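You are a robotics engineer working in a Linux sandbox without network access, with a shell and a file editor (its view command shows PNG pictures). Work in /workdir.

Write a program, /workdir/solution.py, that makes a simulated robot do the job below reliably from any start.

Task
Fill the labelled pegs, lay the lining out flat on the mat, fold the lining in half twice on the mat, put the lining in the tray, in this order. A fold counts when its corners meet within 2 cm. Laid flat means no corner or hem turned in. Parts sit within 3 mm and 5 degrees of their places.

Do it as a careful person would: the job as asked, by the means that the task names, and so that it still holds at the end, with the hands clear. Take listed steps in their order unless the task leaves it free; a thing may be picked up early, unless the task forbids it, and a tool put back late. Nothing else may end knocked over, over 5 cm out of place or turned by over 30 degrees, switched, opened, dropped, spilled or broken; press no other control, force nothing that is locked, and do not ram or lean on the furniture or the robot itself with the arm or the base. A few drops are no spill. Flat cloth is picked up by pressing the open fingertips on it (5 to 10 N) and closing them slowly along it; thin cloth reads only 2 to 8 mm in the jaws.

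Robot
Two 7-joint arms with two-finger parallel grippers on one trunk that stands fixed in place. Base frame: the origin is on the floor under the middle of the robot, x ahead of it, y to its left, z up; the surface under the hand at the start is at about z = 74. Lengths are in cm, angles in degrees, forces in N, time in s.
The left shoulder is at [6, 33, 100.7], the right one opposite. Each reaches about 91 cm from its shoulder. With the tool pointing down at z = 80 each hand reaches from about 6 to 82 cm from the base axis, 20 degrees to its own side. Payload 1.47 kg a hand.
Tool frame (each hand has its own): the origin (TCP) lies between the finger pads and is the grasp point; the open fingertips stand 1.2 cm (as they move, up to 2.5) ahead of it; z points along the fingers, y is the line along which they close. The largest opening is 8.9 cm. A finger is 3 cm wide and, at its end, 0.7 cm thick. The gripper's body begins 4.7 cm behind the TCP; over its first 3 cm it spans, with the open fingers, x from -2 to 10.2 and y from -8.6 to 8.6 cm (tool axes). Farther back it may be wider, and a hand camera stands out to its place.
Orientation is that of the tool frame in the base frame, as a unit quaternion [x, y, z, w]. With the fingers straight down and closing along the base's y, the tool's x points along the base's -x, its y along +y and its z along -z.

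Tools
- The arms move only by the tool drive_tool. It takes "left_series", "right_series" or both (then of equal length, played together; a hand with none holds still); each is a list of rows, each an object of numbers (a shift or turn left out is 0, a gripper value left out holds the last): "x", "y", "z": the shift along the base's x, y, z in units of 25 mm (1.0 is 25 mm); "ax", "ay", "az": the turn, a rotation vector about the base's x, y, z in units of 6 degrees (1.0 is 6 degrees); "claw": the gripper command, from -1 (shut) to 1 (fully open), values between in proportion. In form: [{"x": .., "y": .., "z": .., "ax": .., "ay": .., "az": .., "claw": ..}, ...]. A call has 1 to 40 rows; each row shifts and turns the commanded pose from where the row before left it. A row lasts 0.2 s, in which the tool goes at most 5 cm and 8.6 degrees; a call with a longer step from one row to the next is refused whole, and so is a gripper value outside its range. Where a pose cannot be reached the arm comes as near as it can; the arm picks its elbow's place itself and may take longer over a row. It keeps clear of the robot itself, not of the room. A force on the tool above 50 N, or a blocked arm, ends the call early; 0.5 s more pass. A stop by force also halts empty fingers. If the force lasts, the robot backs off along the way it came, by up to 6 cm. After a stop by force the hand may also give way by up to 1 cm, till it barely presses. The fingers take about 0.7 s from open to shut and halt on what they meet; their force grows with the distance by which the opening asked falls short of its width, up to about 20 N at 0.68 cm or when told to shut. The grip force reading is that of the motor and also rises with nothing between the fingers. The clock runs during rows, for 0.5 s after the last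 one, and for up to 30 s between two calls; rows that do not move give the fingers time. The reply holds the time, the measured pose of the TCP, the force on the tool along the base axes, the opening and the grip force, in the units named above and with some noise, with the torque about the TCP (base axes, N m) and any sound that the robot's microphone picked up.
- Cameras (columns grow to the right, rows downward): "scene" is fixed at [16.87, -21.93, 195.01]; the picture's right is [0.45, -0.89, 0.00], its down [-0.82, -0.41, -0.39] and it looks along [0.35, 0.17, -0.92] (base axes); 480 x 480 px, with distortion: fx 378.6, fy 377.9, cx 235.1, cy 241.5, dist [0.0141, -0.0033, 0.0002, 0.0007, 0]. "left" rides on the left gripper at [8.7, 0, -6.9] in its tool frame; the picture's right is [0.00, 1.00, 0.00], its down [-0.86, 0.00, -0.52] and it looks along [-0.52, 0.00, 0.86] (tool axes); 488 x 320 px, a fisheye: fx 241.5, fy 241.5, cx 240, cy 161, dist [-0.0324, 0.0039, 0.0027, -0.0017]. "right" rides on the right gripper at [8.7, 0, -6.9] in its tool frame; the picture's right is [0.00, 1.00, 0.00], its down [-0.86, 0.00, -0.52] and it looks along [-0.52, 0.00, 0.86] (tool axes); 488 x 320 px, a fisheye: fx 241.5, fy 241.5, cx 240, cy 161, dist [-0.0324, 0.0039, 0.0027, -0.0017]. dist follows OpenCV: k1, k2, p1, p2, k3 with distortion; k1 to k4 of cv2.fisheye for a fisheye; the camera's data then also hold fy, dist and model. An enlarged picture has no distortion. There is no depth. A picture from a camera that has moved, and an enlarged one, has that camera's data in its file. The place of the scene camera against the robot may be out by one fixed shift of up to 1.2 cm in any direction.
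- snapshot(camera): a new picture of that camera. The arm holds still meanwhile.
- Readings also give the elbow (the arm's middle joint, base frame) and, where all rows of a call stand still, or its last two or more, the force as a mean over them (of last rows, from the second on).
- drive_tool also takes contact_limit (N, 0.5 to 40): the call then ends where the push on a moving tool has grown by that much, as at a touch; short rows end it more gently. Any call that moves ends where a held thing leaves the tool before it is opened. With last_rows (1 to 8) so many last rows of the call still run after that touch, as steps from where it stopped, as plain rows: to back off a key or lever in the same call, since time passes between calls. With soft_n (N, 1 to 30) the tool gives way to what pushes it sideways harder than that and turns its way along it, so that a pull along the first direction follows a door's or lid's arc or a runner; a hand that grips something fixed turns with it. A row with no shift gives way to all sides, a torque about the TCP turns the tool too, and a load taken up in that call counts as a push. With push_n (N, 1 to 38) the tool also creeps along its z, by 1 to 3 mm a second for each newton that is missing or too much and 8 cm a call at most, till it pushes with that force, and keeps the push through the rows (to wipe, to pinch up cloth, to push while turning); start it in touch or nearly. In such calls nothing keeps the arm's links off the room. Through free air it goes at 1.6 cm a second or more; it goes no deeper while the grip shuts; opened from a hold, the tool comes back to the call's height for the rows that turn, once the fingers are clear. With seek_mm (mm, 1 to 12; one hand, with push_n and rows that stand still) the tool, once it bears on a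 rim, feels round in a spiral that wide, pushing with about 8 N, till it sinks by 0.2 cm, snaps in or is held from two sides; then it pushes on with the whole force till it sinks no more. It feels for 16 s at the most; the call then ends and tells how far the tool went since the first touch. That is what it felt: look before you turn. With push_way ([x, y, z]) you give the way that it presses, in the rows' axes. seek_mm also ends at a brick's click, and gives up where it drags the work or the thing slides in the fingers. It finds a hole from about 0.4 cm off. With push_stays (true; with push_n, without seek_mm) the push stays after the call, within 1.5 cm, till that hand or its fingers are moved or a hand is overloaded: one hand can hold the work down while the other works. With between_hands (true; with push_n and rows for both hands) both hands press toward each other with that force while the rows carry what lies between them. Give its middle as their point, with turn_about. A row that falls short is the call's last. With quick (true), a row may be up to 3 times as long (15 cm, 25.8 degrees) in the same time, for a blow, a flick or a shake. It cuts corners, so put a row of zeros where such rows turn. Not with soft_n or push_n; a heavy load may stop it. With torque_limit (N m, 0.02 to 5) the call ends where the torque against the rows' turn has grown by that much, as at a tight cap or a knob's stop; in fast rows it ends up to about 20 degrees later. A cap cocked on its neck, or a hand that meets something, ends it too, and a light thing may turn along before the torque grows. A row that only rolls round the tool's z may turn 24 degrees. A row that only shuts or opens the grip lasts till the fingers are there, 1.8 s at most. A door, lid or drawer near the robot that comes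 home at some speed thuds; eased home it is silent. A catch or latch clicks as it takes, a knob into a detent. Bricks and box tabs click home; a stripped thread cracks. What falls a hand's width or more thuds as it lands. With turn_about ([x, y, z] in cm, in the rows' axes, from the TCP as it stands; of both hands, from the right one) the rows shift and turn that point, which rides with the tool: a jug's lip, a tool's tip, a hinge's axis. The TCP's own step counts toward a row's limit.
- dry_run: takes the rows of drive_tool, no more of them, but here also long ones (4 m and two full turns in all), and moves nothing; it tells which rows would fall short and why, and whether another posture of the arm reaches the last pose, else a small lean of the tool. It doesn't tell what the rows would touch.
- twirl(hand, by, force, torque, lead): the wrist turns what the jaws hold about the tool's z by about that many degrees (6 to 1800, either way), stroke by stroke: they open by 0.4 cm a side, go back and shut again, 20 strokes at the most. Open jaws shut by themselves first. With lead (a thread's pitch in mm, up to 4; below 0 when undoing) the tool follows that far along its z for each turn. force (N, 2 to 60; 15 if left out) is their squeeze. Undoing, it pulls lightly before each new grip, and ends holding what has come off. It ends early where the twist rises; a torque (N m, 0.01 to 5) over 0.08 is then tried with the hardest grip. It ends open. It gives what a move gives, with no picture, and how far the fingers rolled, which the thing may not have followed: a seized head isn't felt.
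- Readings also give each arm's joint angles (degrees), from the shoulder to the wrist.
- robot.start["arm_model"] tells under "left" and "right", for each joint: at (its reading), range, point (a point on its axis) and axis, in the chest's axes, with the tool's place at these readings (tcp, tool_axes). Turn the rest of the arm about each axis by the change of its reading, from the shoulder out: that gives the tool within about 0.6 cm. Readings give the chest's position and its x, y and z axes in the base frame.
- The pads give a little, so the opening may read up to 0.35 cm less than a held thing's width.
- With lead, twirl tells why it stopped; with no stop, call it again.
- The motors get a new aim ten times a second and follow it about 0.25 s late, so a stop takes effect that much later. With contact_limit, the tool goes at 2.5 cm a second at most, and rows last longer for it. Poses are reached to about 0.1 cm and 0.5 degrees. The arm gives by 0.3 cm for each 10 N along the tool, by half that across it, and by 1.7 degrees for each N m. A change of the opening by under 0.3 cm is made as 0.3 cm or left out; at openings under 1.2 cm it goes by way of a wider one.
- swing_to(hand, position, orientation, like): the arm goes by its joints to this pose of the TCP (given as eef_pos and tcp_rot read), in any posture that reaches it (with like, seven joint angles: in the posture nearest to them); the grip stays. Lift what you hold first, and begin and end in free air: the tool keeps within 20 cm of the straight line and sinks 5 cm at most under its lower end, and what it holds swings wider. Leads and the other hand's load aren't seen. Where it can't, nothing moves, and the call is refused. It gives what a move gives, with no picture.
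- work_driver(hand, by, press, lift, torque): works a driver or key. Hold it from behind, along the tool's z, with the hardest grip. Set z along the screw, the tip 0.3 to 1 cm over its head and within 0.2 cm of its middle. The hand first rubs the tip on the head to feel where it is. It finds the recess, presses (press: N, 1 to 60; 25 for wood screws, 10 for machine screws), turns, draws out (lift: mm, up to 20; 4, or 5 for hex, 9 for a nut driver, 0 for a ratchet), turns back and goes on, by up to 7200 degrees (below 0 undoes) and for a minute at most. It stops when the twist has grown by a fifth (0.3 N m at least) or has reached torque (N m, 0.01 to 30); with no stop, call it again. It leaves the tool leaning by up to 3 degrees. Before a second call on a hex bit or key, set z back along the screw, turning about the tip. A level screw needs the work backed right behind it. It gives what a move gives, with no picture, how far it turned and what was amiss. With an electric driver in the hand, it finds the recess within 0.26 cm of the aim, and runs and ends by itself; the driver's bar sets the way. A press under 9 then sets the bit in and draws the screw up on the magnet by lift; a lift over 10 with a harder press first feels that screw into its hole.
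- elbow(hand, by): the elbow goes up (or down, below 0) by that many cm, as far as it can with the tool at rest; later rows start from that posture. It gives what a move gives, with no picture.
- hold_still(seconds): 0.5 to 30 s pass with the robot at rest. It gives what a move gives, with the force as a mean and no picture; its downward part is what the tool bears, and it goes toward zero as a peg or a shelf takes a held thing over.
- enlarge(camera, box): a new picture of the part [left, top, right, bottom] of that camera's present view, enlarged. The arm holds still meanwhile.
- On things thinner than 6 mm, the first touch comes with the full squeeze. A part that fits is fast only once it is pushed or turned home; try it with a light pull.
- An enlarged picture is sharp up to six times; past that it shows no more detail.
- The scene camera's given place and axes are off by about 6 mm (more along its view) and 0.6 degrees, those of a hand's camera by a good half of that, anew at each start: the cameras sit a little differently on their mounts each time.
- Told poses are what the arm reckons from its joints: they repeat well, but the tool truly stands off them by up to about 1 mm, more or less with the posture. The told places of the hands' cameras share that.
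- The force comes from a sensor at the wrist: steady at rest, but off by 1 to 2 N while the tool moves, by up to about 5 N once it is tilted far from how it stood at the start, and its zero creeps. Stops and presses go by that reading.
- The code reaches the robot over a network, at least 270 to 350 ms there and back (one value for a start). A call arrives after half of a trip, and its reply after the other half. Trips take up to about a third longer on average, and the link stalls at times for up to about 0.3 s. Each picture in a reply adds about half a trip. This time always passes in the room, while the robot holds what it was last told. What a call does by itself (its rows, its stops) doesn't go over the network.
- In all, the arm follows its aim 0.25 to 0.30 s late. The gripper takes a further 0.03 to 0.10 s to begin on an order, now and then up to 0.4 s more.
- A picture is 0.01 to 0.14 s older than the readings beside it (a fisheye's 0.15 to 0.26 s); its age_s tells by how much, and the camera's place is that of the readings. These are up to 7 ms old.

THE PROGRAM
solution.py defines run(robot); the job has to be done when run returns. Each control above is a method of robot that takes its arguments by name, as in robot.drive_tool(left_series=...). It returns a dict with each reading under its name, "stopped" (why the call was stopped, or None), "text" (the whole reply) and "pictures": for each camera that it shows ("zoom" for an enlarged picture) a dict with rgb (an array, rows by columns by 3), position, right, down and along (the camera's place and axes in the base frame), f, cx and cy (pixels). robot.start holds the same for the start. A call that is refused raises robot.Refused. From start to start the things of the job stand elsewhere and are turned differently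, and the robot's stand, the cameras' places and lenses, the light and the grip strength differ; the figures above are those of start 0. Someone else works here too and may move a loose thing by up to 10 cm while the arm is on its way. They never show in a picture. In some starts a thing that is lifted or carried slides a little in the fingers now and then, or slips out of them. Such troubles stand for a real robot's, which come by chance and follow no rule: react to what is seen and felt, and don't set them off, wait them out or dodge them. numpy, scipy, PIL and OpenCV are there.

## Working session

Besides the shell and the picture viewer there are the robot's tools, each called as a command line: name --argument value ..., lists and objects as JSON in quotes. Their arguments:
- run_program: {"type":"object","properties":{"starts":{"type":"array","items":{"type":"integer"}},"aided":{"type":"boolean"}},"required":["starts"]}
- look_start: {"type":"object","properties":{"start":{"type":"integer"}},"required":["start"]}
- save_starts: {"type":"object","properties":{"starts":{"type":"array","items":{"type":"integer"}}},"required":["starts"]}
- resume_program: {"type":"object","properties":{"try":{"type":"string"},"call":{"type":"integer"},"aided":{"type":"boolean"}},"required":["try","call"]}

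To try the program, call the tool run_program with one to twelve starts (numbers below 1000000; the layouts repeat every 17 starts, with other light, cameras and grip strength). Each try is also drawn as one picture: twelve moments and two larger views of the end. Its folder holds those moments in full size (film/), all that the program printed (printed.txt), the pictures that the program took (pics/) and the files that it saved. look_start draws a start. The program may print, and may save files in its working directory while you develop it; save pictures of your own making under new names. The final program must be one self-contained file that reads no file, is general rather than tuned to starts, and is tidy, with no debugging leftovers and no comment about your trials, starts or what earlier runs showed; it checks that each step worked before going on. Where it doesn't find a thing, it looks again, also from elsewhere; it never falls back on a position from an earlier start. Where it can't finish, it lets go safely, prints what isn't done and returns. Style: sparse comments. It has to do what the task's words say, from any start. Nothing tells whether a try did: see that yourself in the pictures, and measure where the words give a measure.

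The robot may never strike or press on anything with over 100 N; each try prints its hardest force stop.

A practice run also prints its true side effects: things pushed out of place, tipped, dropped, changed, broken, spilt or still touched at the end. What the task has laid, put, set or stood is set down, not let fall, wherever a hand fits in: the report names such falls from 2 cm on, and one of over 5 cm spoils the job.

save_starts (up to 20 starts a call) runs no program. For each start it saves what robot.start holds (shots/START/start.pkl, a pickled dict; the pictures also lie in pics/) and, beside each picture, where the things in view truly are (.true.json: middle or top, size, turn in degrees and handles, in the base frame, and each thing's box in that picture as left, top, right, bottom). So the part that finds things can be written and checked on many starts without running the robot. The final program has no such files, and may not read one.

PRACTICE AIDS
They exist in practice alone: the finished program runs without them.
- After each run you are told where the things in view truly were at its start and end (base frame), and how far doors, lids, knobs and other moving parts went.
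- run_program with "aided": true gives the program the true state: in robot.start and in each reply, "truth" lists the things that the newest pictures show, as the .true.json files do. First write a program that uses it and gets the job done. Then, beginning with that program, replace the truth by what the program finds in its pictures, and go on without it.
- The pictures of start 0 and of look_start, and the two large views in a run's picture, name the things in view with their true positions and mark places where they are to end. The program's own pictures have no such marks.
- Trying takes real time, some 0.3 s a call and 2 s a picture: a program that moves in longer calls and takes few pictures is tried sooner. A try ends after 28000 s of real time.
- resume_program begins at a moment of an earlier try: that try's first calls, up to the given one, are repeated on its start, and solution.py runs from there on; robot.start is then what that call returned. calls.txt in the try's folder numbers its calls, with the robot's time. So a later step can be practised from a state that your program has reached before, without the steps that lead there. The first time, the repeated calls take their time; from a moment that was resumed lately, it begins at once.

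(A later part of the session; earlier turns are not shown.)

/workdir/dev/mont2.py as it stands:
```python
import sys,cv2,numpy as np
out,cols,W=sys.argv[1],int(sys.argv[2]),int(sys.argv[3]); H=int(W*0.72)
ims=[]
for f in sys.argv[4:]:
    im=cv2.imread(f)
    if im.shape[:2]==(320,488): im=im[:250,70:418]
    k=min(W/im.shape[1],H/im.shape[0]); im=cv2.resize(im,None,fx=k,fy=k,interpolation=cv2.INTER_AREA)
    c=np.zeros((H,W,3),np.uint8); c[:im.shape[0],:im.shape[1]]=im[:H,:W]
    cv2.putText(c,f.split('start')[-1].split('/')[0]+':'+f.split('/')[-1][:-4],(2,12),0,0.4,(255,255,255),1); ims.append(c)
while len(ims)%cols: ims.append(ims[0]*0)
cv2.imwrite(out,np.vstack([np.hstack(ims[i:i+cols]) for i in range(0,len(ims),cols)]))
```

```bash
cd /workdir; sed -n '/^def check_piece/,$p' dev/old6_p6.py | sed -n '/def .*crest\|def put_in_tray\|def curl/,$p'; for s in 67 68 69 70 71 72 73 74 75 76 77 78; do echo "== $s"; grep -E "^(FOLD2|CURL|TURN|TRAY|ANEW|\[crest|\[pinch.*crest)" runs/072_start$s/log.txt | cut -c1-100; done; ls runs/073_start77/pics | tail -42 | tr '\n' ' '
```

```text
def raise_crest(arms, edge):
    """Bend the second fold upwards at the table's edge, so that a finger cannot ride over it."""
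    stop = take_end(arms, check_piece(measure(arms, "left", [LANE, edge - 27], 100), LONG / 2), edge, LONG / 2)
    bear(arms, stop(0.5, 1, -50), stop(1.5, 1, 0), stop(2.5, 1, 30), step=1)
    arms.grip({"left": 2.5})
    arms.holding.clear()
    arms.go(stop(0, 6, 30), stop(0, 12, 0), step=1.5)
    truth(arms, 'CURL')


def take_crest(arms, near):
    for _ in range(3):
        corners = check_piece(measure(arms, "right", near - [0, 6], 100), LONG / 2)
        crest, way = corners[:2].mean(0), long_way(corners)
        land(arms, {"right": tips_at(crest + 0.2 * way, TABLE + 0.4, way, 8, -3)}, 3.6)
        arms.play({"right": [{}] * 7 + claw_rows(3.6, 0, 6, 1.5 * way) + [{}]}, push_n=5)
        rep(arms, 'crest', ['right'])
        arms.call('enlarge', camera='right', box=[150, 70, 340, 260])
        if arms.width("right") > 0.4:
            arms.holding = {"right": 0}
            return
        arms.grip({"right": 2})
        arms.lift(["right"], 8)
    raise Failed("the folded lining cannot be picked up")


def put_in_tray(arms, edge):
    """Turn the raised crest towards the tray, take it and draw the lining low over the tray's wall."""
    raise_crest(arms, edge)
    tray = find_tray(arms)
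    corners = measure(arms, "left", [LANE, edge - 14], 100)
    spot, ready = [LANE, edge - 31], tray.place(-3.8, 32)
    slide(arms, (corners.mean(0), bearing(long_way(corners))), (spot, 110), (spot, 270), (ready, 270 + tray.yaw))
    truth(arms, 'TURNED')
    take_crest(arms, ready)

    def stop(y, z, lean):
        return {"right": tips_at(tray.place(-3.8, y), TABLE + z, tray.axes[1], lean, -3)}

    bear(arms, stop(21, 4, 20), stop(15, 6, 40), stop(0, 5.5, 40), stop(-6.1, 4, 35), stop(-8.6, 2, 35), step=1.5)
    rep(arms, 'laid', ['right'])
    arms.grip({"right": 2})
    arms.holding.clear()
    arms.go(stop(-10.3, 5.5, 35), stop(-11, 14, 10), step=1.5)
    corners = measure(arms, "right", tray.well, 100)
    truth(arms, 'TRAY')
    tray = find_tray(arms)
    log('in well', abs((corners - tray.well) @ tray.axes.T).max(0))
    if (abs((check_piece(corners, LONG / 2) - tray.well) @ tray.axes.T) > [10.8, 12.2]).any():
        raise Failed("the lining is not in the tray")
== 67
FOLD2 t 2061.1 gaps [1.9, 1.5, 0.3, 1.1, 1.5, 1.9] open 0.26 top 76.2 [[37.2,13.9,74.1],[37.9,15.4,7
CURL t 2126.8 gaps [1.9, 1.4, 0.3, 1.0, 1.4, 1.8] open 0.25 top 76.0 [[37.2,33.2,74.1],[37.8,34.8,75
TURNED t 2181.8 gaps [1.8, 1.2, 0.3, 1.1, 1.3, 1.8] open 0.26 top 76.0 [[45.5,5.3,74.1],[44.7,3.9,75
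[crest] t2209.2 r4701 r[  37.4  -12.9   76.7 -180.3] F[-1.9 -2.1  5.6] w0.44/27.5 [[45.6,4.9,74.1],[
TRAY t 2232.1 gaps [1.4, 1.0, 0.2, 0.7, 1.1, 1.4] open 0.26 top 76.4 [[44.9,-26.6,74.6],[44.2,-27.4,
== 68
FOLD2 t 960.1 gaps [0.4, 2.6, 2.4, 0.3, 0.8, 2.4] open 0.26 top 76.5 [[36.8,8.9,74.3],[37.2,8.8,74.2
CURL t 1022.3 gaps [0.5, 2.6, 2.3, 0.5, 1.0, 2.4] open 0.26 top 76.4 [[37.1,28.9,74.3],[37.6,28.8,74
TURNED t 1062.2 gaps [0.6, 2.5, 2.1, 0.2, 0.8, 2.3] open 0.26 top 76.4 [[46.2,-1.1,74.5],[45.7,-0.9,
[crest] t1084.0 r2435 r[  37.7  -18.5   77.1 -180.5] F[-1.1 -2.3  8.5] w0.36/27.8 [[46.0,-0.8,74.5],
[crest] t1112.3 r2497 r[  37.9  -18.3   76.8 -179.5] F[ 0.7 -1.9  3.1] w0.48/3.0 [[45.8,-0.5,74.4],[
TRAY t 1134.7 gaps [0.2, 3.6, 3.6, 0.2, 0.4, 3.6] open 0.27 top 77.4 [[40.4,-30.3,76.7],[40.6,-30.3,
ANEW the lining is not in the tray
== 69
ANEW the first fold is not in the middle
== 70
FOLD2 t 1059.8 gaps [1.6, 2.9, 1.2, 0.3, 1.9, 2.7] open 0.26 top 76.2 [[37.1,10.3,75.3],[37.2,9.2,74
CURL t 1119.3 gaps [1.7, 2.8, 1.1, 0.2, 1.9, 2.6] open 0.26 top 76.1 [[36.6,29.7,75.3],[36.8,28.5,74
TURNED t 1159.8 gaps [1.7, 2.9, 1.0, 0.4, 2.0, 2.6] open 0.26 top 76.1 [[46.1,-1.6,75.4],[46.1,-0.5,
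[crest] t1181.9 r2525 r[  38.1  -18.1   76.7 -180.5] F[ 0.5 -1.3  3.8] w0.64/17.7 [[46.1,-1.3,75.4],
TRAY t 1217.8 gaps [2.9, 4.1, 1.3, 0.4, 3.2, 3.9] open 0.28 top 76.5 [[45.4,-34.2,75.4],[45.6,-31.4,
== 71
FOLD2 t 523.9 gaps [1.0, 1.2, 0.4, 0.4, 1.3, 0.9] open 0.25 top 75.7 [[36.8,9.5,74.3],[37.1,8.6,74.2
CURL t 581.7 gaps [1.0, 1.3, 0.4, 0.4, 1.4, 1.0] open 0.26 top 76.2 [[36.6,29.3,74.3],[36.9,28.3,74.
TURNED t 621.7 gaps [1.0, 1.4, 0.5, 0.4, 1.4, 1.1] open 0.26 top 75.8 [[46.7,-2.0,74.3],[46.4,-1.0,7
[crest] t643.6 r1394 r[  38.   -19.    77.  -180.9] F[ 0.7 -0.9  4.7] w0.0/1.8 [[46.7,-2.1,74.3],[46
[crest] t667.9 r1438 r[  38.1  -19.3   76.8 -181.3] F[ 0.  -0.7  4.4] w0.48/3.6 [[46.5,-2.2,74.3],[4
TRAY t 703.6 gaps [0.8, 3.2, 2.4, 0.2, 0.8, 3.2] open 0.27 top 76.9 [[41.5,-30.9,76.0],[41.6,-30.3,7
ANEW the lining is not in the tray
FOLD2 t 1433.7 gaps [2.1, 2.4, 2.7, 0.4, 2.3, 2.1] open 0.27 top 76.7 [[38.6,10.0,74.4],[36.7,9.0,74
CURL t 1488.0 gaps [2.2, 2.5, 2.7, 0.3, 2.3, 2.2] open 0.27 top 76.7 [[38.7,29.3,74.4],[36.8,28.2,74
TURNED t 1528.2 gaps [2.3, 2.3, 2.6, 0.3, 2.4, 2.0] open 0.26 top 76.7 [[43.1,-2.5,74.4],[45.1,-1.4,
[crest] t1550.4 r3295 r[  37.1  -19.4   77.  -180. ] F[ 1.4 -0.7  4.7] w0.0/1.6 [[43.1,-2.5,74.4],[4
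[crest] t1573.6 r3354 r[  37.3  -19.5   76.8 -179.5] F[ 0.8 -0.8  4.1] w0.21/8.8 [[43.5,-2.3,74.4],[
[crest] t1597.5 r3404 r[  37.2  -19.2   76.7 -180. ] F[ 0.8 -0.6  5. ] w0.21/28.1 [[43.5,-1.3,74.4],
ANEW the folded lining cannot be picked up
FOLD2 t 2532.8 gaps [0.9, 3.7, 3.5, 0.6, 1.4, 3.3] open 0.26 top 75.9 [[35.7,9.5,74.2],[36.5,9.1,74.
CURL t 2594.9 gaps [0.8, 3.6, 3.4, 0.6, 1.3, 3.3] open 0.26 top 75.9 [[36.4,28.4,74.1],[37.1,28.0,74
TURNED t 2635.3 gaps [0.9, 3.6, 3.4, 0.5, 1.3, 3.2] open 0.27 top 75.8 [[46.3,-2.0,74.1],[45.5,-1.6,
[crest] t2657.5 r6198 r[  37.4  -19.1   76.8 -182. ] F[ 0.6 -0.9  3.2] w0.21/5.5 [[45.8,-1.4,74.2],[
[crest] t2685.1 r6259 r[  37.6  -18.1   76.7 -179.9] F[ 0.9 -1.   3.6] w0.33/3.1 [[45.8,-0.5,74.2],[
[crest] t2708.3 r6321 r[  37.8  -17.    76.7 -179.9] F[ 0.4 -0.9  3.7] w0.51/3.7 [[45.9,0.6,74.2],[4
TRAY t 2731.6 gaps [0.4, 5.9, 5.5, 0.2, 0.6, 5.8] open 0.27 top 77.0 [[43.4,-31.7,75.0],[43.6,-31.4,
== 72
FOLD2 t 919.5 gaps [1.9, 1.5, 0.4, 0.9, 1.2, 2.1] open 0.27 top 75.8 [[36.4,19.2,74.1],[36.6,20.6,75
CURL t 976.0 gaps [1.8, 1.5, 0.4, 0.9, 1.1, 2.1] open 0.26 top 75.6 [[36.7,38.0,74.1],[36.9,39.3,75.
TURNED t 1028.0 gaps [1.7, 1.4, 0.5, 1.0, 1.0, 1.9] open 0.25 top 75.6 [[46.0,10.4,74.1],[45.7,9.3,7
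[crest] t1054.9 r2530 r[  37.6   -7.2   76.8 -180.8] F[ 0.6 -1.9  4. ] w0.71/3.4 [[46.1,10.5,74.1],[
TRAY t 1077.2 gaps [3.4, 0.9, 0.8, 2.9, 0.7, 3.7] open 0.27 top 77.0 [[43.1,-20.0,76.3],[43.6,-23.3,
ANEW the lining is not in the tray
FOLD2 t 1633.3 gaps [1.5, 0.5, 0.3, 0.9, 0.6, 1.4] open 0.26 top 75.8 [[36.4,18.5,74.1],[36.5,19.4,7
CURL t 1692.0 gaps [1.6, 0.7, 0.4, 0.9, 0.7, 1.5] open 0.26 top 75.6 [[36.9,38.3,74.1],[37.2,39.2,75
TURNED t 1741.2 gaps [1.6, 0.7, 0.4, 0.9, 0.7, 1.6] open 0.26 top 75.7 [[46.3,10.6,74.1],[45.9,9.7,7
[crest] t1768.3 r4034 r[  38.1   -7.1   76.8 -180.6] F[ 1.2 -2.5  4. ] w0.78/3.5 [[46.2,10.5,74.1],[
TRAY t 1790.7 gaps [3.1, 0.9, 0.3, 3.1, 1.0, 3.3] open 0.27 top 76.8 [[44.1,-20.1,76.3],[44.1,-23.2,
ANEW the lining is not in the tray
FOLD2 t 2632.2 gaps [1.6, 7.7, 8.4, 3.3, 4.4, 8.7] open 0.26 top 76.6 [[36.2,19.7,76.1],[36.7,19.0,7
CURL t 2691.3 gaps [1.3, 7.6, 8.3, 3.3, 4.3, 8.5] open 0.26 top 76.9 [[36.8,38.8,75.8],[37.4,38.1,74
TURNED t 2740.7 gaps [1.1, 7.6, 8.4, 3.3, 4.1, 8.6] open 0.25 top 76.5 [[46.1,9.9,75.7],[45.6,10.5,7
[crest] t2767.4 r6690 r[  37.9   -6.9   76.8 -180.3] F[ 0.7 -2.7  4.4] w0.84/7.6 [[46.6,9.3,75.7],[4
TRAY t 2789.8 gaps [2.6, 10.3, 9.2, 3.3, 5.4, 10.3] open 0.27 top 77.2 [[47.0,-23.5,75.5],[45.9,-21.
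== 73
FOLD2 t 552.7 gaps [0.3, 0.4, 0.4, 0.3, 0.5, 0.3] open 0.25 top 75.8 [[35.7,8.7,74.4],[35.9,8.5,74.3
CURL t 613.7 gaps [0.3, 0.5, 0.3, 0.2, 0.5, 0.4] open 0.25 top 75.8 [[36.8,28.6,74.4],[37.1,28.5,74.
TURNED t 653.8 gaps [0.2, 0.5, 0.3, 0.2, 0.4, 0.4] open 0.26 top 75.8 [[46.2,-0.1,74.4],[46.0,0.0,74
[crest] t675.6 r1477 r[  37.6  -17.9   76.7 -181.6] F[ 0.9 -1.5  3.5] w0.61/5.8 [[46.2,-0.3,74.4],[4
TRAY t 698.3 gaps [0.2, 0.5, 0.3, 0.2, 0.4, 0.4] open 0.26 top 76.4 [[45.5,-31.9,74.9],[45.3,-31.9,7
== 74
FOLD2 t 844.8 gaps [1.2, 0.5, 0.9, 0.6, 1.2, 0.6] open 0.26 top 75.8 [[37.6,19.0,74.1],[36.6,18.8,74
CURL t 906.5 gaps [1.3, 0.5, 0.9, 0.6, 1.3, 0.6] open 0.26 top 76.0 [[38.2,38.5,74.1],[37.0,38.3,74.
TURNED t 959.2 gaps [1.2, 0.5, 0.9, 0.6, 1.2, 0.5] open 0.26 top 76.0 [[44.8,9.1,74.1],[45.9,9.2,74.
[crest] t985.8 r2144 r[  37.6   -8.2   76.7 -181.1] F[ 1.  -2.   3.8] w0.68/6.2 [[44.8,9.2,74.1],[45
TRAY t 1007.9 gaps [1.1, 0.2, 0.8, 0.6, 0.9, 0.6] open 0.27 top 76.5 [[44.2,-22.3,74.6],[45.1,-22.6,
== 75
FOLD2 t 560.9 gaps [0.1, 0.3, 0.4, 0.4, 0.5, 0.4] open 0.26 top 76.0 [[36.3,8.7,74.2],[36.3,8.6,74.3
CURL t 623.7 gaps [0.1, 0.6, 0.4, 0.3, 0.4, 0.5] open 0.26 top 76.0 [[37.4,28.1,74.2],[37.3,28.1,74.
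TURNED t 663.6 gaps [0.2, 0.6, 0.4, 0.3, 0.3, 0.4] open 0.26 top 76.0 [[45.5,-0.4,74.2],[45.6,-0.3,7
[crest] t685.1 r1646 r[  37.   -18.1   76.7 -181.3] F[ 0.4 -1.1  3.2] w0.78/3.3 [[45.4,-0.6,74.2],[4
TRAY t 720.3 gaps [0.3, 0.6, 0.1, 0.2, 0.5, 0.4] open 0.26 top 76.2 [[44.4,-31.9,74.7],[44.6,-32.0,7
== 76
FOLD2 t 562.9 gaps [0.5, 0.2, 0.5, 0.5, 0.6, 0.6] open 0.26 top 76.2 [[37.1,8.9,74.1],[37.1,9.0,74.6
CURL t 622.2 gaps [0.5, 0.2, 0.6, 0.4, 0.6, 0.6] open 0.25 top 76.2 [[37.1,28.6,74.1],[37.0,28.7,74.
TURNED t 662.4 gaps [0.5, 0.2, 0.5, 0.4, 0.5, 0.6] open 0.26 top 76.2 [[45.9,-0.7,74.1],[45.9,-0.8,7
[crest] t685.2 r1729 r[  38.2  -18.4   77.3 -180.5] F[-1.3 -0.9  8.6] w0.44/27.4 [[45.8,-0.6,74.1],[
TRAY t 708.4 gaps [2.4, 0.5, 0.4, 2.5, 0.5, 2.6] open 0.27 top 77.9 [[44.8,-32.4,74.7],[43.6,-34.4,7
== 77
FOLD2 t 635.2 gaps [0.5, 1.1, 0.7, 0.2, 0.6, 0.9] open 0.26 top 75.7 [[37.4,19.1,74.4],[37.4,18.6,74
CURL t 695.2 gaps [0.5, 1.1, 0.7, 0.2, 0.7, 0.9] open 0.26 top 75.8 [[37.1,38.8,74.4],[37.1,38.3,74.
TURNED t 748.9 gaps [0.5, 1.1, 0.7, 0.2, 0.7, 1.0] open 0.26 top 75.9 [[45.8,8.5,74.4],[45.8,9.0,74.
[crest] t776.1 r1728 r[  37.3   -8.6   76.7 -181.6] F[ 0.1 -0.8  2.7] w0.66/2.9 [[45.8,8.6,74.4],[45
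TRAY t 798.7 gaps [0.4, 0.9, 0.6, 0.2, 0.4, 0.8] open 0.26 top 76.4 [[44.9,-23.3,74.9],[44.9,-22.9,7
== 78
ANEW the corners of the folded lining do not meet
FOLD2 t 1465.2 gaps [1.2, 0.4, 0.5, 0.7, 0.9, 0.9] open 0.27 top 75.8 [[37.6,9.0,74.1],[37.2,9.9,74.
CURL t 1523.3 gaps [1.2, 0.5, 0.5, 0.7, 0.9, 1.0] open 0.26 top 75.9 [[37.8,28.3,74.1],[37.4,29.3,74
TURNED t 1563.7 gaps [1.2, 0.5, 0.4, 0.7, 0.8, 1.0] open 0.26 top 75.7 [[45.2,-0.1,74.1],[45.5,-1.2,
[crest] t1586.0 r3857 r[  37.4  -18.1   76.8 -180.5] F[ 0.1 -1.3  4.3] w0.69/4.4 [[45.1,-0.3,74.1],[
TRAY t 1608.9 gaps [3.3, 0.3, 0.3, 3.3, 0.3, 3.3] open 0.27 top 76.3 [[42.9,-30.0,75.8],[43.4,-33.2,
ANEW the lining is not in the tray
FOLD2 t 2153.5 gaps [2.8, 0.8, 0.2, 2.2, 0.8, 2.6] open 0.26 top 76.0 [[36.9,8.6,74.4],[38.1,11.1,74
CURL t 2215.7 gaps [2.7, 0.9, 0.2, 2.2, 0.9, 2.6] open 0.26 top 75.8 [[37.4,28.2,74.4],[38.4,30.7,74
TURNED t 2255.9 gaps [2.7, 0.9, 0.3, 2.1, 0.8, 2.7] open 0.27 top 75.8 [[45.9,0.2,74.4],[44.8,-2.3,7
[crest] t2277.1 r5458 r[  37.8  -17.7   76.8 -180.1] F[-0.8 -0.8  4.8] w0.2/8.4 [[46.0,0.6,74.4],[44
[crest] t2307.1 r5515 r[  37.7  -17.3   76.7 -181. ] F[-0.4 -1.   4.1] w0.2/28.3 [[46.0,0.8,74.3],[4
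[crest] t2334.6 r5554 r[  37.8  -16.9   76.7 -181.5] F[-0.8 -0.9  4. ] w0.2/27.8 [[46.1,1.0,74.3],[4
ANEW the folded lining cannot be picked up
287_left.json 287_left.png 293_left.json 293_left.png 295_left.json 295_left.png 300_zoom.json 300_zoom.png 311_right.json 311_right.png 313_right.json 313_right.png 315_right.json 315_right.png 321_right.json 321_right.png 323_right.json 323_right.png 326_right.json 326_right.png 332_right.json 332_right.png 334_right.json 334_right.png 336_right.json 336_right.png 343_right.json 343_right.png 345_right.json 345_right.png 347_right.json 347_right.png 353_right.json 353_right.png 355_right.json 355_right.png 357_right.json 357_right.png 365_left.json 365_left.png 373_left.json 373_left.png 
```

```bash
cd /workdir; for s in 67 70 71 73 77 62 55; do echo "== $s"; grep -E "^\[(faces|hung|trailing|laid)" runs/073_start$s/log.txt | tail -4 | sed -E 's/ r[0-9]+ / /; s/F\[[^]]*\]//' | cut -c1-190; done; ls runs/073_start77/film | tr '\n' ' '; sed -n 1,12p dev/picat.py
```

```text
== 67
[faces] t963.9 l[ 45.2  53.6  74.6 179.9]  w0.88/4.6 [[37.7,34.4,74.1],[44.1,40.2,75.4],[37.3,33.8,74.8],[37.5,34.2,74.6]] 0.27
[hung] t969.8 l[ 45.1  38.4  96.  180.2]  w0.51/19.7 [[37.7,38.8,76.6],[39.3,35.2,76.6],[38.6,36.8,75.6],[39.1,37.3,76.3]] 0.06
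[trailing] t977.4 l[ 37.4 -16.3  82.2 180.1]  w0.51/19.2 [[29.0,-0.3,74.4],[35.8,-6.5,74.1],[29.6,-0.7,74.1],[29.7,-0.4,74.2]] 0.22
[laid] t981.1 l[ 37.3 -31.5  78.5 179.8]  w0.51/18.9 [[29.6,-16.5,74.4],[35.6,-22.6,74.1],[30.1,-16.6,74.1],[30.2,-16.4,74.2]] 0.22
== 70
[faces] t884.8 l[ 45.1  49.5  74.4 180.4]  w1.24/24.8 [[38.9,29.4,75.3],[37.3,30.6,75.3],[37.1,29.9,75.1],[37.8,29.8,74.1]] 0.26
[hung] t890.7 l[ 45.2  34.2  96.1 179.9]  w1.16/23.1 [[40.9,37.5,74.7],[38.5,30.5,77.6],[38.7,33.6,74.1],[41.3,35.5,74.1]] 0.09
[trailing] t898.6 l[ 37.4 -21.8  82.2 180. ]  w1.12/22.8 [[33.1,-3.8,74.1],[31.8,-10.1,75.2],[42.5,4.5,74.4],[42.9,3.2,76.0]] 0.26
[laid] t902.3 l[ 37.4 -37.   78.5 179.7]  w1.16/23.9 [[30.1,-20.8,74.1],[29.1,-25.4,75.8],[42.5,-12.4,74.6],[42.7,-13.8,75.7]] 0.27
== 71
[faces] t847.9 l[ 45.1  49.   74.7 179.6]  w0.63/12.9 [[36.9,29.1,74.3],[37.2,28.8,74.3],[37.3,29.1,74.1],[36.8,29.6,75.2]] 0.26
[hung] t853.8 l[ 45.   33.8  95.9 180.8]  w0.48/28.0 [[38.2,33.7,75.4],[38.9,34.8,74.8],[38.0,35.6,75.7],[37.5,33.4,76.0]] 0.06
[trailing] t861.5 l[ 37.1 -22.2  82.2 179.8]  w0.48/27.9 [[29.4,-6.6,74.2],[30.1,-5.8,74.1],[29.6,-5.9,74.4],[28.7,-8.2,74.1]] 0.22
[laid] t865.1 l[ 37.2 -37.3  78.5 179.9]  w0.48/27.9 [[29.9,-23.3,74.2],[30.6,-22.6,74.1],[30.2,-22.9,74.2],[29.6,-24.0,74.1]] 0.21
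== 73
[faces] t786.9 l[ 44.9  49.3  74.7 180.9]  w0.67/14.0 [[36.8,29.1,75.0],[37.1,28.9,74.2],[37.8,29.4,74.1],[36.9,29.4,75.2]] 0.26
[hung] t792.8 l[ 45.   34.   96.  180.8]  w0.48/27.4 [[38.9,30.4,75.3],[37.9,33.0,74.9],[38.5,34.0,75.6],[38.6,30.1,75.7]] 0.06
[trailing] t800.2 l[ 37.7 -21.4  82.3 179.8]  w0.44/27.9 [[29.6,-5.9,74.1],[29.7,-5.0,74.5],[29.9,-5.4,75.3],[31.2,-8.4,74.1]] 0.22
[laid] t803.8 l[ 37.6 -36.4  78.4 179.9]  w0.48/28.0 [[29.2,-22.6,74.1],[29.2,-21.9,74.3],[29.7,-21.9,75.4],[30.8,-25.1,74.1]] 0.22
== 77
[faces] t615.9 l[ 45.   59.1  74.7 180.1]  w0.59/21.4 [[37.2,39.0,74.3],[37.4,39.4,74.2],[37.5,39.0,74.1],[37.1,39.4,74.8]] 0.26
[hung] t621.8 l[ 45.   43.9  95.8 180.6]  w0.53/21.7 [[37.6,43.2,75.3],[38.3,43.7,75.3],[37.9,44.1,75.2],[38.3,41.0,75.8]] 0.06
[trailing] t629.7 l[ 37.3 -12.7  82.1 179.9]  w0.49/21.8 [[29.3,3.4,74.2],[30.0,4.6,74.1],[29.6,4.9,74.2],[30.0,2.0,74.1]] 0.23
[laid] t633.2 l[ 37.2 -28.2  78.5 180. ]  w0.53/22.1 [[29.3,-12.9,74.2],[29.9,-12.3,74.1],[29.6,-12.2,74.3],[30.2,-13.6,74.1]] 0.23
== 62
[faces] t589.3 l[ 45.1  48.3  74.7 180.3]  w0.67/16.7 [[37.3,28.6,74.2],[37.1,29.2,74.2],[37.6,29.4,74.1],[37.4,28.8,74.9]] 0.26
[hung] t595.5 l[ 45.1  33.   95.9 180.3]  w0.48/27.8 [[37.9,32.0,75.7],[38.4,33.3,76.1],[38.9,34.3,76.3],[38.1,30.2,76.2]] 0.06
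[trailing] t603.0 l[ 38.  -21.7  82.2 179.4]  w0.48/28.2 [[30.0,-6.4,74.4],[30.7,-6.2,74.8],[30.9,-5.8,74.8],[29.9,-7.9,74.1]] 0.23
[laid] t606.5 l[ 37.7 -36.9  78.4 179.4]  w0.45/27.8 [[30.5,-22.9,74.4],[31.2,-22.7,74.3],[31.3,-22.4,74.3],[30.4,-24.2,74.1]] 0.21
== 55
[faces] t676.2 l[ 45.   58.7  74.8 180. ]  w0.64/20.9 [[37.5,39.1,74.4],[37.5,39.3,74.3],[38.0,39.5,74.1],[37.4,39.2,74.7]] 0.27
[hung] t682.0 l[ 45.   43.4  95.8 180.8]  w0.53/18.7 [[38.1,44.9,75.9],[38.3,44.9,75.7],[38.4,45.0,76.1],[37.6,42.0,76.2]] 0.06
[trailing] t689.6 l[ 38.1 -12.4  82.  180. ]  w0.53/18.1 [[30.7,3.8,74.3],[30.6,4.3,74.5],[30.6,4.2,74.7],[30.2,2.1,74.2]] 0.22
[laid] t693.1 l[ 37.9 -28.   78.6 179.9]  w0.53/18.3 [[30.5,-12.9,74.1],[30.4,-12.6,74.2],[30.4,-12.8,74.4],[30.2,-13.8,74.1]] 0.21
00_0s.png 01_29s.png 02_65s.png 03_90s.png 04_132s.png 05_170s.png 06_245s.png 07_312s.png 08_440s.png 09_546s.png 10_718s.png 11_781s.png import sys,glob,json,re
# picat.py run tag[,tag] start... : the picture that each log line with such a tag follows (tag+ : the next picture)
run,tags=sys.argv[1:3]
for s in sys.argv[3:]:
    d=f'/workdir/runs/{run}_start{s}'
    files=[p for p in sorted(glob.glob(d+'/pics/*.png'), key=lambda p:int(p.split('/')[-1].split('_')[0])) if not p.split('/')[-1].startswith('000_')]
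    calls=[float(l.split()[1]) for l in open(d+'/calls.txt') if re.search('snapshot|enlarge',l)]
    pics=list(zip(calls[::-1],files[::-1]))[::-1]
    nxt={t.rstrip('+'):t.endswith('+') for t in tags.split(',')}
    for m in re.finditer(r'^\[?('+'|'.join(nxt)+r')\]? t ?([0-9.]+)',open(d+'/log.txt').read(),re.M):
        t=float(m.group(2)); c=[p for tt,p in pics if tt>t+0.6][:1] if nxt[m[1]] else [p for tt,p in pics if tt<=t+0.6][-1:]
        if c: print(c[0])
```

```bash
cd /workdir; python3 dev/mont2.py tmp/m.png 4 400 $(python3 dev/picat.py 073 peek,down 67 77 71 70) >/dev/null; python3 dev/mont2.py tmp/m2.png 4 400 $(python3 dev/picat.py 073 faces+ 67 70 71 77) > /dev/null; grep -E "^\[(faces|peek|down)" runs/073_start67/log.txt | sed -E 's/ r[0-9]+ / /; s/F\[[^]]*\]//' | cut -c1-190
```

```text
[faces] t874.4 l[ 45.3  53.5  74.6 179.3]  w0.37/10.7 [[37.2,14.1,74.1],[37.5,53.2,73.6],[37.0,53.6,73.6],[37.2,14.2,75.3]] 0.5
[peek] t888.6 l[ 45.1  33.6  93.5 179.9]  w0.27/8.2 [[37.2,14.1,74.1],[41.7,38.4,89.2],[37.1,35.1,92.5],[37.2,14.2,75.3]] 0.28
[peek] t892.1 l[ 45.2  23.7  86.5 180. ]  w0.27/7.8 [[37.2,14.1,74.1],[42.4,29.6,83.4],[39.5,19.5,83.3],[37.2,14.2,75.3]] 0.28
[peek] t895.1 l[ 44.9  16.1  80.2 179.6]  w0.27/8.3 [[37.2,14.1,74.1],[41.3,22.3,79.3],[37.6,14.4,76.8],[37.3,14.2,75.4]] 0.26
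[down] t898.0 l[ 45.1  14.2  77.2 179.8]  w0.27/7.9 [[37.2,14.1,74.1],[42.7,20.2,77.0],[36.9,13.4,75.1],[37.1,13.9,74.8]] 0.25
[faces] t963.9 l[ 45.2  53.6  74.6 179.9]  w0.88/4.6 [[37.7,34.4,74.1],[44.1,40.2,75.4],[37.3,33.8,74.8],[37.5,34.2,74.6]] 0.27
```

View /workdir/tmp/m.png

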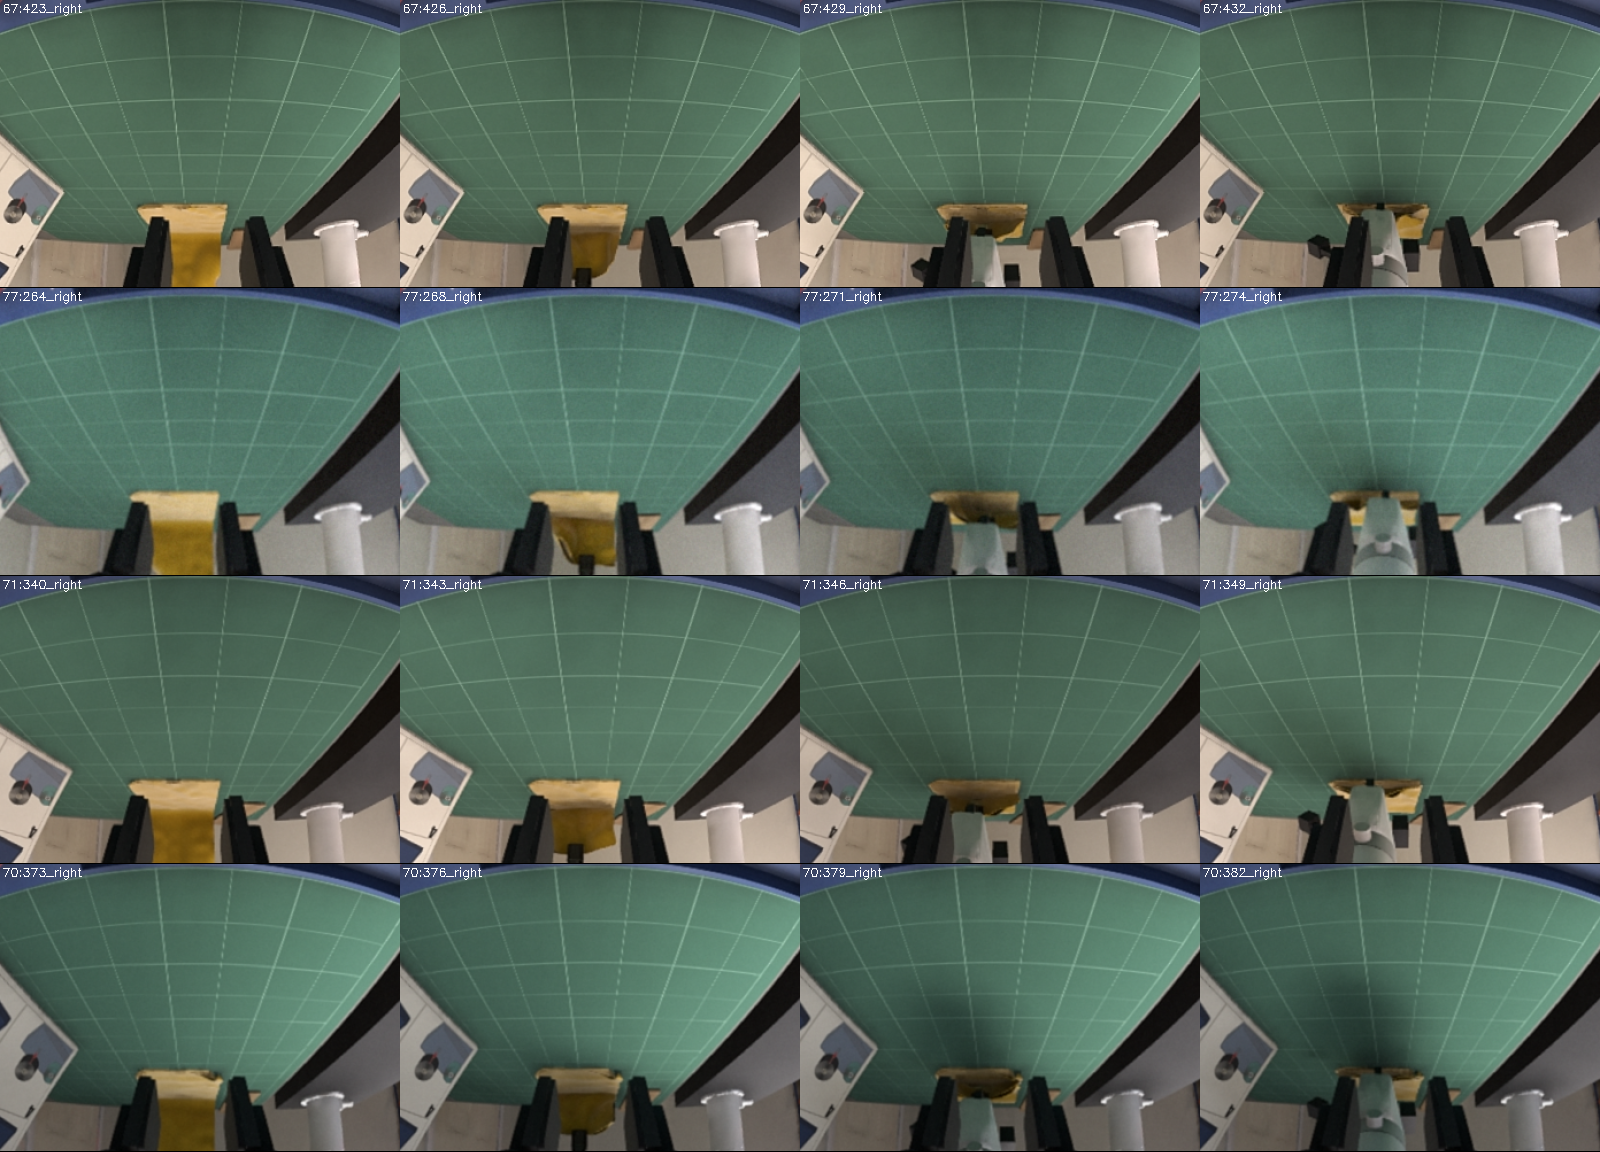

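View /workdir/tmp/m2.png

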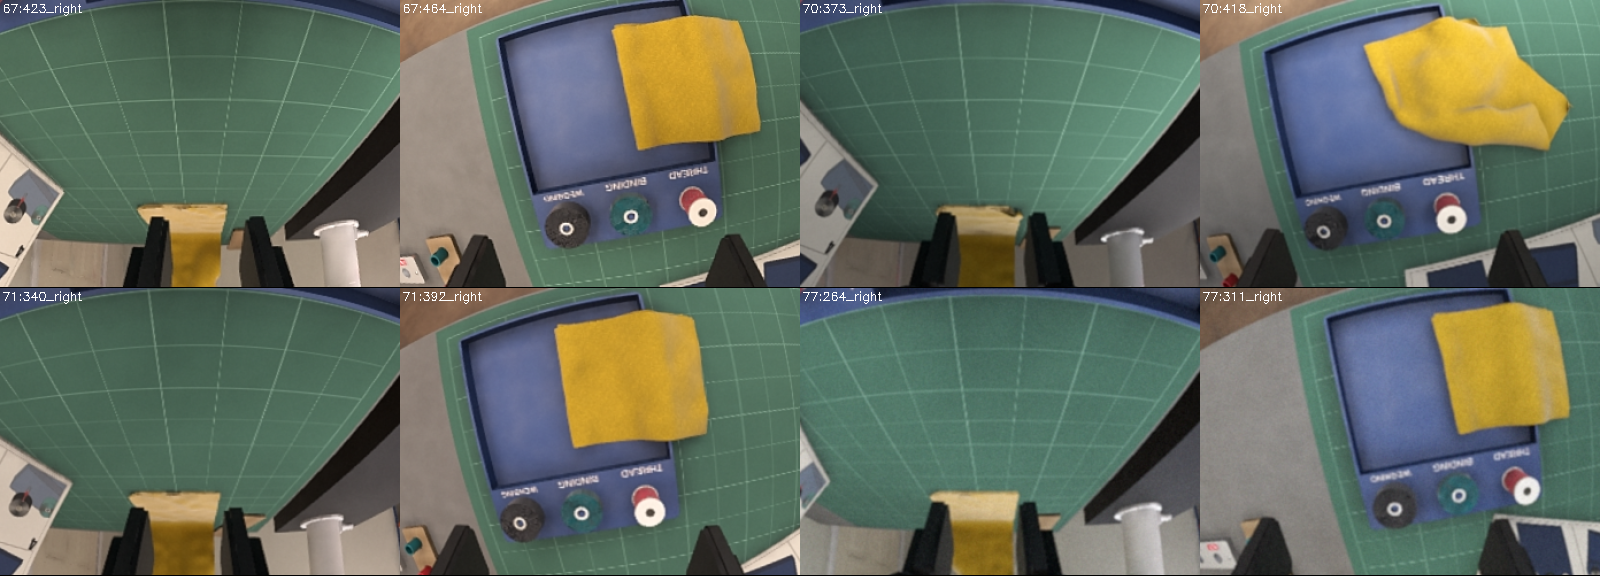

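```bash
cd /workdir; for s in 67 77 70; do ls runs/073_start$s/pics/*zoom.png | tail -6; done | xargs python3 dev/mont2.py tmp/m.png 6 270 >/dev/null; for s in 70 71 73 77 62 55; do echo == $s; grep -E "^\[(peek|down)" runs/073_start$s/log.txt | sed -E 's/ r[0-9]+ / /; s/F\[[^]]*\]//' | cut -c1-190; done
```

```text
== 70
[peek] t811.4 l[ 44.8  29.4  93.6 179.3]  w0.32/4.9 [[38.4,10.5,75.9],[37.2,29.4,91.4],[36.6,29.1,92.0],[37.4,11.2,74.6]] 0.3
[peek] t814.9 l[ 44.7  19.6  86.5 179.2]  w0.32/5.0 [[38.4,10.5,75.9],[38.8,17.8,82.6],[38.4,16.2,82.7],[37.4,11.2,74.6]] 0.29
[peek] t817.9 l[ 44.4  11.9  80.1 179.4]  w0.32/5.0 [[38.4,10.5,75.9],[37.6,12.3,76.4],[37.0,11.2,76.2],[37.5,11.1,74.6]] 0.27
[down] t820.8 l[ 44.4   9.9  77.2 179. ]  w0.32/4.8 [[38.2,10.2,75.6],[36.7,11.0,75.5],[36.3,10.6,75.3],[37.4,10.9,74.1]] 0.27
== 71
[peek] t759.4 l[ 45.2  28.5  93.5 180.3]  w0.33/7.8 [[39.5,32.9,91.1],[37.0,8.6,74.3],[37.1,8.8,74.1],[43.1,33.6,88.9]] 0.29
[peek] t762.8 l[ 45.3  18.6  86.5 179.9]  w0.33/8.4 [[37.1,17.0,84.2],[37.0,8.6,74.3],[37.1,8.8,74.1],[42.4,25.0,83.8]] 0.27
[peek] t765.8 l[ 45.2  11.   80.2 180.2]  w0.33/7.3 [[37.1,10.1,77.6],[37.0,8.6,74.3],[37.1,8.8,74.1],[37.1,10.8,77.5]] 0.25
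[down] t768.6 l[ 45.1   9.1  77.1 180.2]  w0.33/7.6 [[36.7,8.8,75.0],[37.0,8.5,74.3],[37.1,8.8,74.1],[36.8,9.1,75.3]] 0.26
== 73
[peek] t709.9 l[ 44.7  28.   93.5 179.3]  w0.27/28.1 [[36.5,29.1,92.5],[36.1,8.4,74.2],[36.8,8.8,74.1],[43.6,33.1,89.4]] 0.29
[peek] t713.0 l[ 44.5  18.2  86.5 178.9]  w0.27/27.3 [[37.5,15.0,83.7],[36.1,8.4,74.2],[36.8,8.8,74.1],[42.4,24.3,84.1]] 0.28
[peek] t716.3 l[ 44.1  10.8  80.1 179.1]  w0.27/28.0 [[36.5,9.6,76.8],[36.1,8.4,74.2],[36.8,8.8,74.1],[36.8,9.7,77.0]] 0.25
[down] t719.1 l[ 44.2   8.6  77.2 179.1]  w0.27/27.6 [[35.9,8.4,75.2],[36.1,8.3,74.2],[36.8,8.7,74.1],[36.2,8.3,75.3]] 0.25
== 77
[peek] t543.0 l[ 43.   38.6  93.4 180.5]  w0.28/22.4 [[37.1,38.3,92.9],[37.3,19.0,74.2],[37.5,18.6,74.1],[37.3,39.5,93.0]] 0.3
[peek] t546.5 l[ 43.2  28.7  86.4 180. ]  w0.28/21.8 [[37.5,27.8,85.5],[37.3,19.0,74.2],[37.5,18.6,74.1],[37.4,29.4,86.4]] 0.29
[peek] t549.5 l[ 43.   21.   80.2 180.6]  w0.28/21.7 [[37.3,20.5,78.9],[37.3,19.0,74.2],[37.5,18.6,74.1],[37.2,21.3,80.1]] 0.27
[down] t552.5 l[ 42.9  19.2  77.1 179.9]  w0.28/22.0 [[37.2,18.8,75.7],[37.3,19.0,74.2],[37.5,18.6,74.1],[37.1,19.5,77.0]] 0.26
== 62
[peek] t518.2 l[ 44.9  27.8  93.4 179.9]  w0.29/16.1 [[37.5,26.0,92.9],[36.8,8.7,74.1],[37.3,8.7,74.1],[38.3,30.8,92.3]] 0.27
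[peek] t521.4 l[ 45.1  18.2  86.4 180. ]  w0.29/16.6 [[38.6,15.3,84.3],[36.8,8.7,74.1],[37.3,8.7,74.1],[37.4,18.1,85.6]] 0.27
[peek] t524.5 l[ 44.8  10.6  80.2 179.5]  w0.29/16.5 [[37.7,9.0,77.5],[36.8,8.7,74.1],[37.3,8.7,74.1],[37.2,9.9,79.1]] 0.25
[down] t527.4 l[ 44.7   8.6  77.1 179.6]  w0.29/16.8 [[36.8,7.9,75.3],[36.9,8.5,74.1],[37.3,8.7,74.1],[37.1,7.9,75.9]] 0.24
== 55
[peek] t607.2 l[ 44.9  38.3  93.2 179.4]  w0.33/4.9 [[42.1,32.7,91.0],[36.7,18.6,74.3],[37.2,18.8,74.1],[37.1,37.5,91.9]] 0.28
[peek] t610.2 l[ 44.9  28.5  86.5 179.4]  w0.33/5.0 [[39.8,24.4,82.7],[36.7,18.6,74.3],[37.2,18.8,74.1],[37.2,27.7,84.9]] 0.28
[peek] t613.0 l[ 44.5  20.9  80.2 179.1]  w0.33/5.3 [[37.8,19.2,76.4],[36.7,18.6,74.3],[37.2,18.8,74.1],[37.0,20.3,78.3]] 0.25
[down] t615.7 l[ 44.5  18.9  77.1 179. ]  w0.33/5.5 [[36.8,18.3,74.5],[36.7,18.6,74.3],[37.2,18.7,74.1],[36.9,18.4,75.6]] 0.25
```

View /workdir/tmp/m.png

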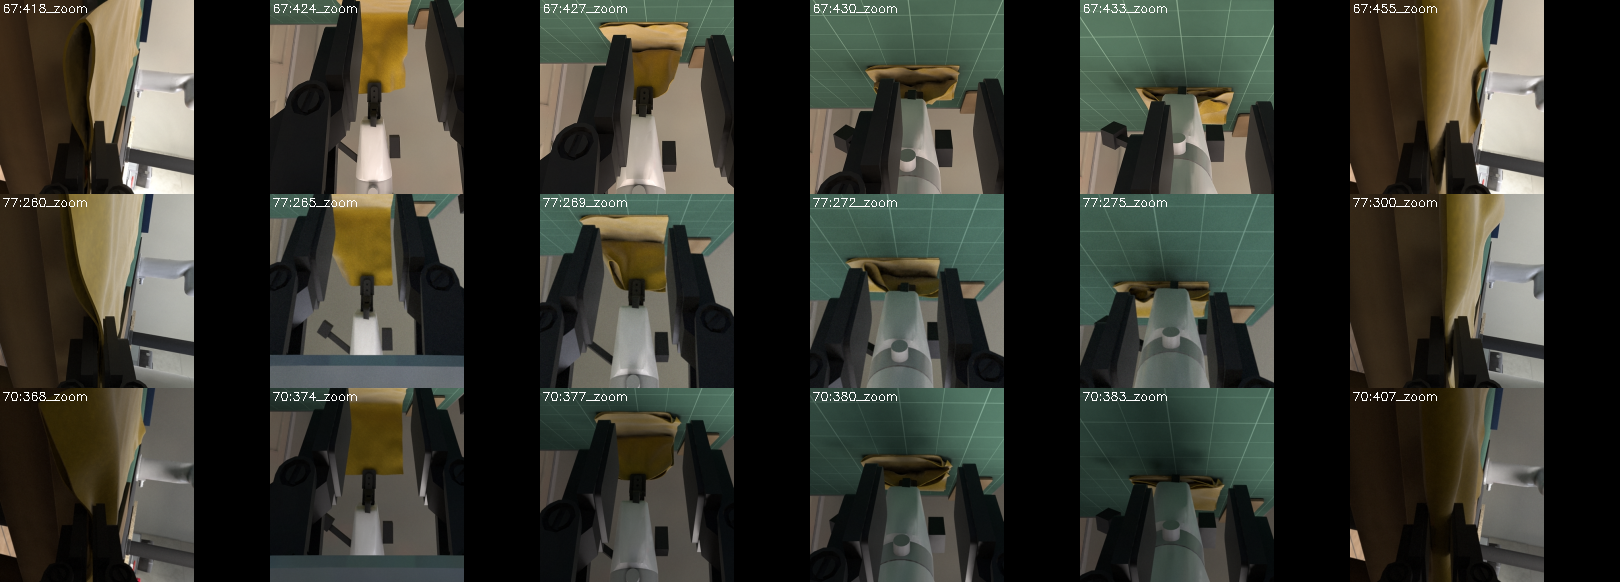

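```bash
cd /workdir; for s in 72 78 73 74; do echo == $s; grep -E "^(\[laid|TRAY)" runs/072_start$s/log.txt | head -4 | sed -E 's/ r[0-9]+ / /' | cut -c1-220; done; python3 dev/mont2.py tmp/m.png 4 400 $(python3 dev/picat.py 072 TRAY 72 78 73 74 75 77) >/dev/null
```

```text
== 72
[laid] t1062.0 r[  37.5  -41.7   77.7 -180.1] F[ 1.1 -1.1 -0.5] w0.19/22.8 [[43.1,-20.0,76.4],[43.6,-23.4,76.0],[42.9,-20.6,76.6],[42.9,-19.8,77.0]] 0.26
TRAY t 1077.2 gaps [3.4, 0.9, 0.8, 2.9, 0.7, 3.7] open 0.27 top 77.0 [[43.1,-20.0,76.3],[43.6,-23.3,76.0],[42.9,-20.6,76.6],[42.9,-19.8,77.0]]
[laid] t1775.3 r[  37.6  -41.6   77.7 -180. ] F[ 0.8 -1.7 -0.1] w0.19/24.3 [[44.1,-20.1,76.3],[44.1,-23.3,76.1],[43.3,-20.3,76.8],[44.1,-20.0,76.6]] 0.27
TRAY t 1790.7 gaps [3.1, 0.9, 0.3, 3.1, 1.0, 3.3] open 0.27 top 76.8 [[44.1,-20.1,76.3],[44.1,-23.2,76.0],[43.3,-20.3,76.8],[44.1,-20.0,76.6]]
== 78
[laid] t1592.9 r[  37.   -52.    77.7 -180.1] F[0.1 0.5 0.7] w0.2/25.9 [[42.9,-30.0,75.8],[43.4,-33.2,75.1],[42.8,-30.1,76.1],[43.1,-30.0,76.0]] 0.27
TRAY t 1608.9 gaps [3.3, 0.3, 0.3, 3.3, 0.3, 3.3] open 0.27 top 76.3 [[42.9,-30.0,75.8],[43.4,-33.2,75.1],[42.8,-30.1,76.1],[43.1,-30.0,76.0]]
== 73
[laid] t682.5 r[  37.5  -51.6   77.7 -180.1] F[0.4 0.1 0. ] w0.44/27.8 [[45.5,-31.9,74.9],[45.3,-31.9,74.8],[45.3,-31.9,74.6],[45.3,-32.1,75.1]] 0.25
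TRAY t 698.3 gaps [0.2, 0.5, 0.3, 0.2, 0.4, 0.4] open 0.26 top 76.4 [[45.5,-31.9,74.9],[45.3,-31.9,74.8],[45.3,-31.9,74.6],[45.3,-32.1,75.1]]
== 74
[laid] t992.7 r[  37.3  -42.    77.6 -179.8] F[ 0.9 -0.2 -0.4] w0.64/4.7 [[44.2,-22.3,74.6],[45.1,-22.6,75.1],[45.1,-22.1,74.8],[45.0,-22.2,74.7]] 0.26
TRAY t 1007.9 gaps [1.1, 0.2, 0.8, 0.6, 0.9, 0.6] open 0.27 top 76.5 [[44.2,-22.3,74.6],[45.1,-22.6,75.1],[45.1,-22.1,74.8],[45.0,-22.2,74.7]]
```

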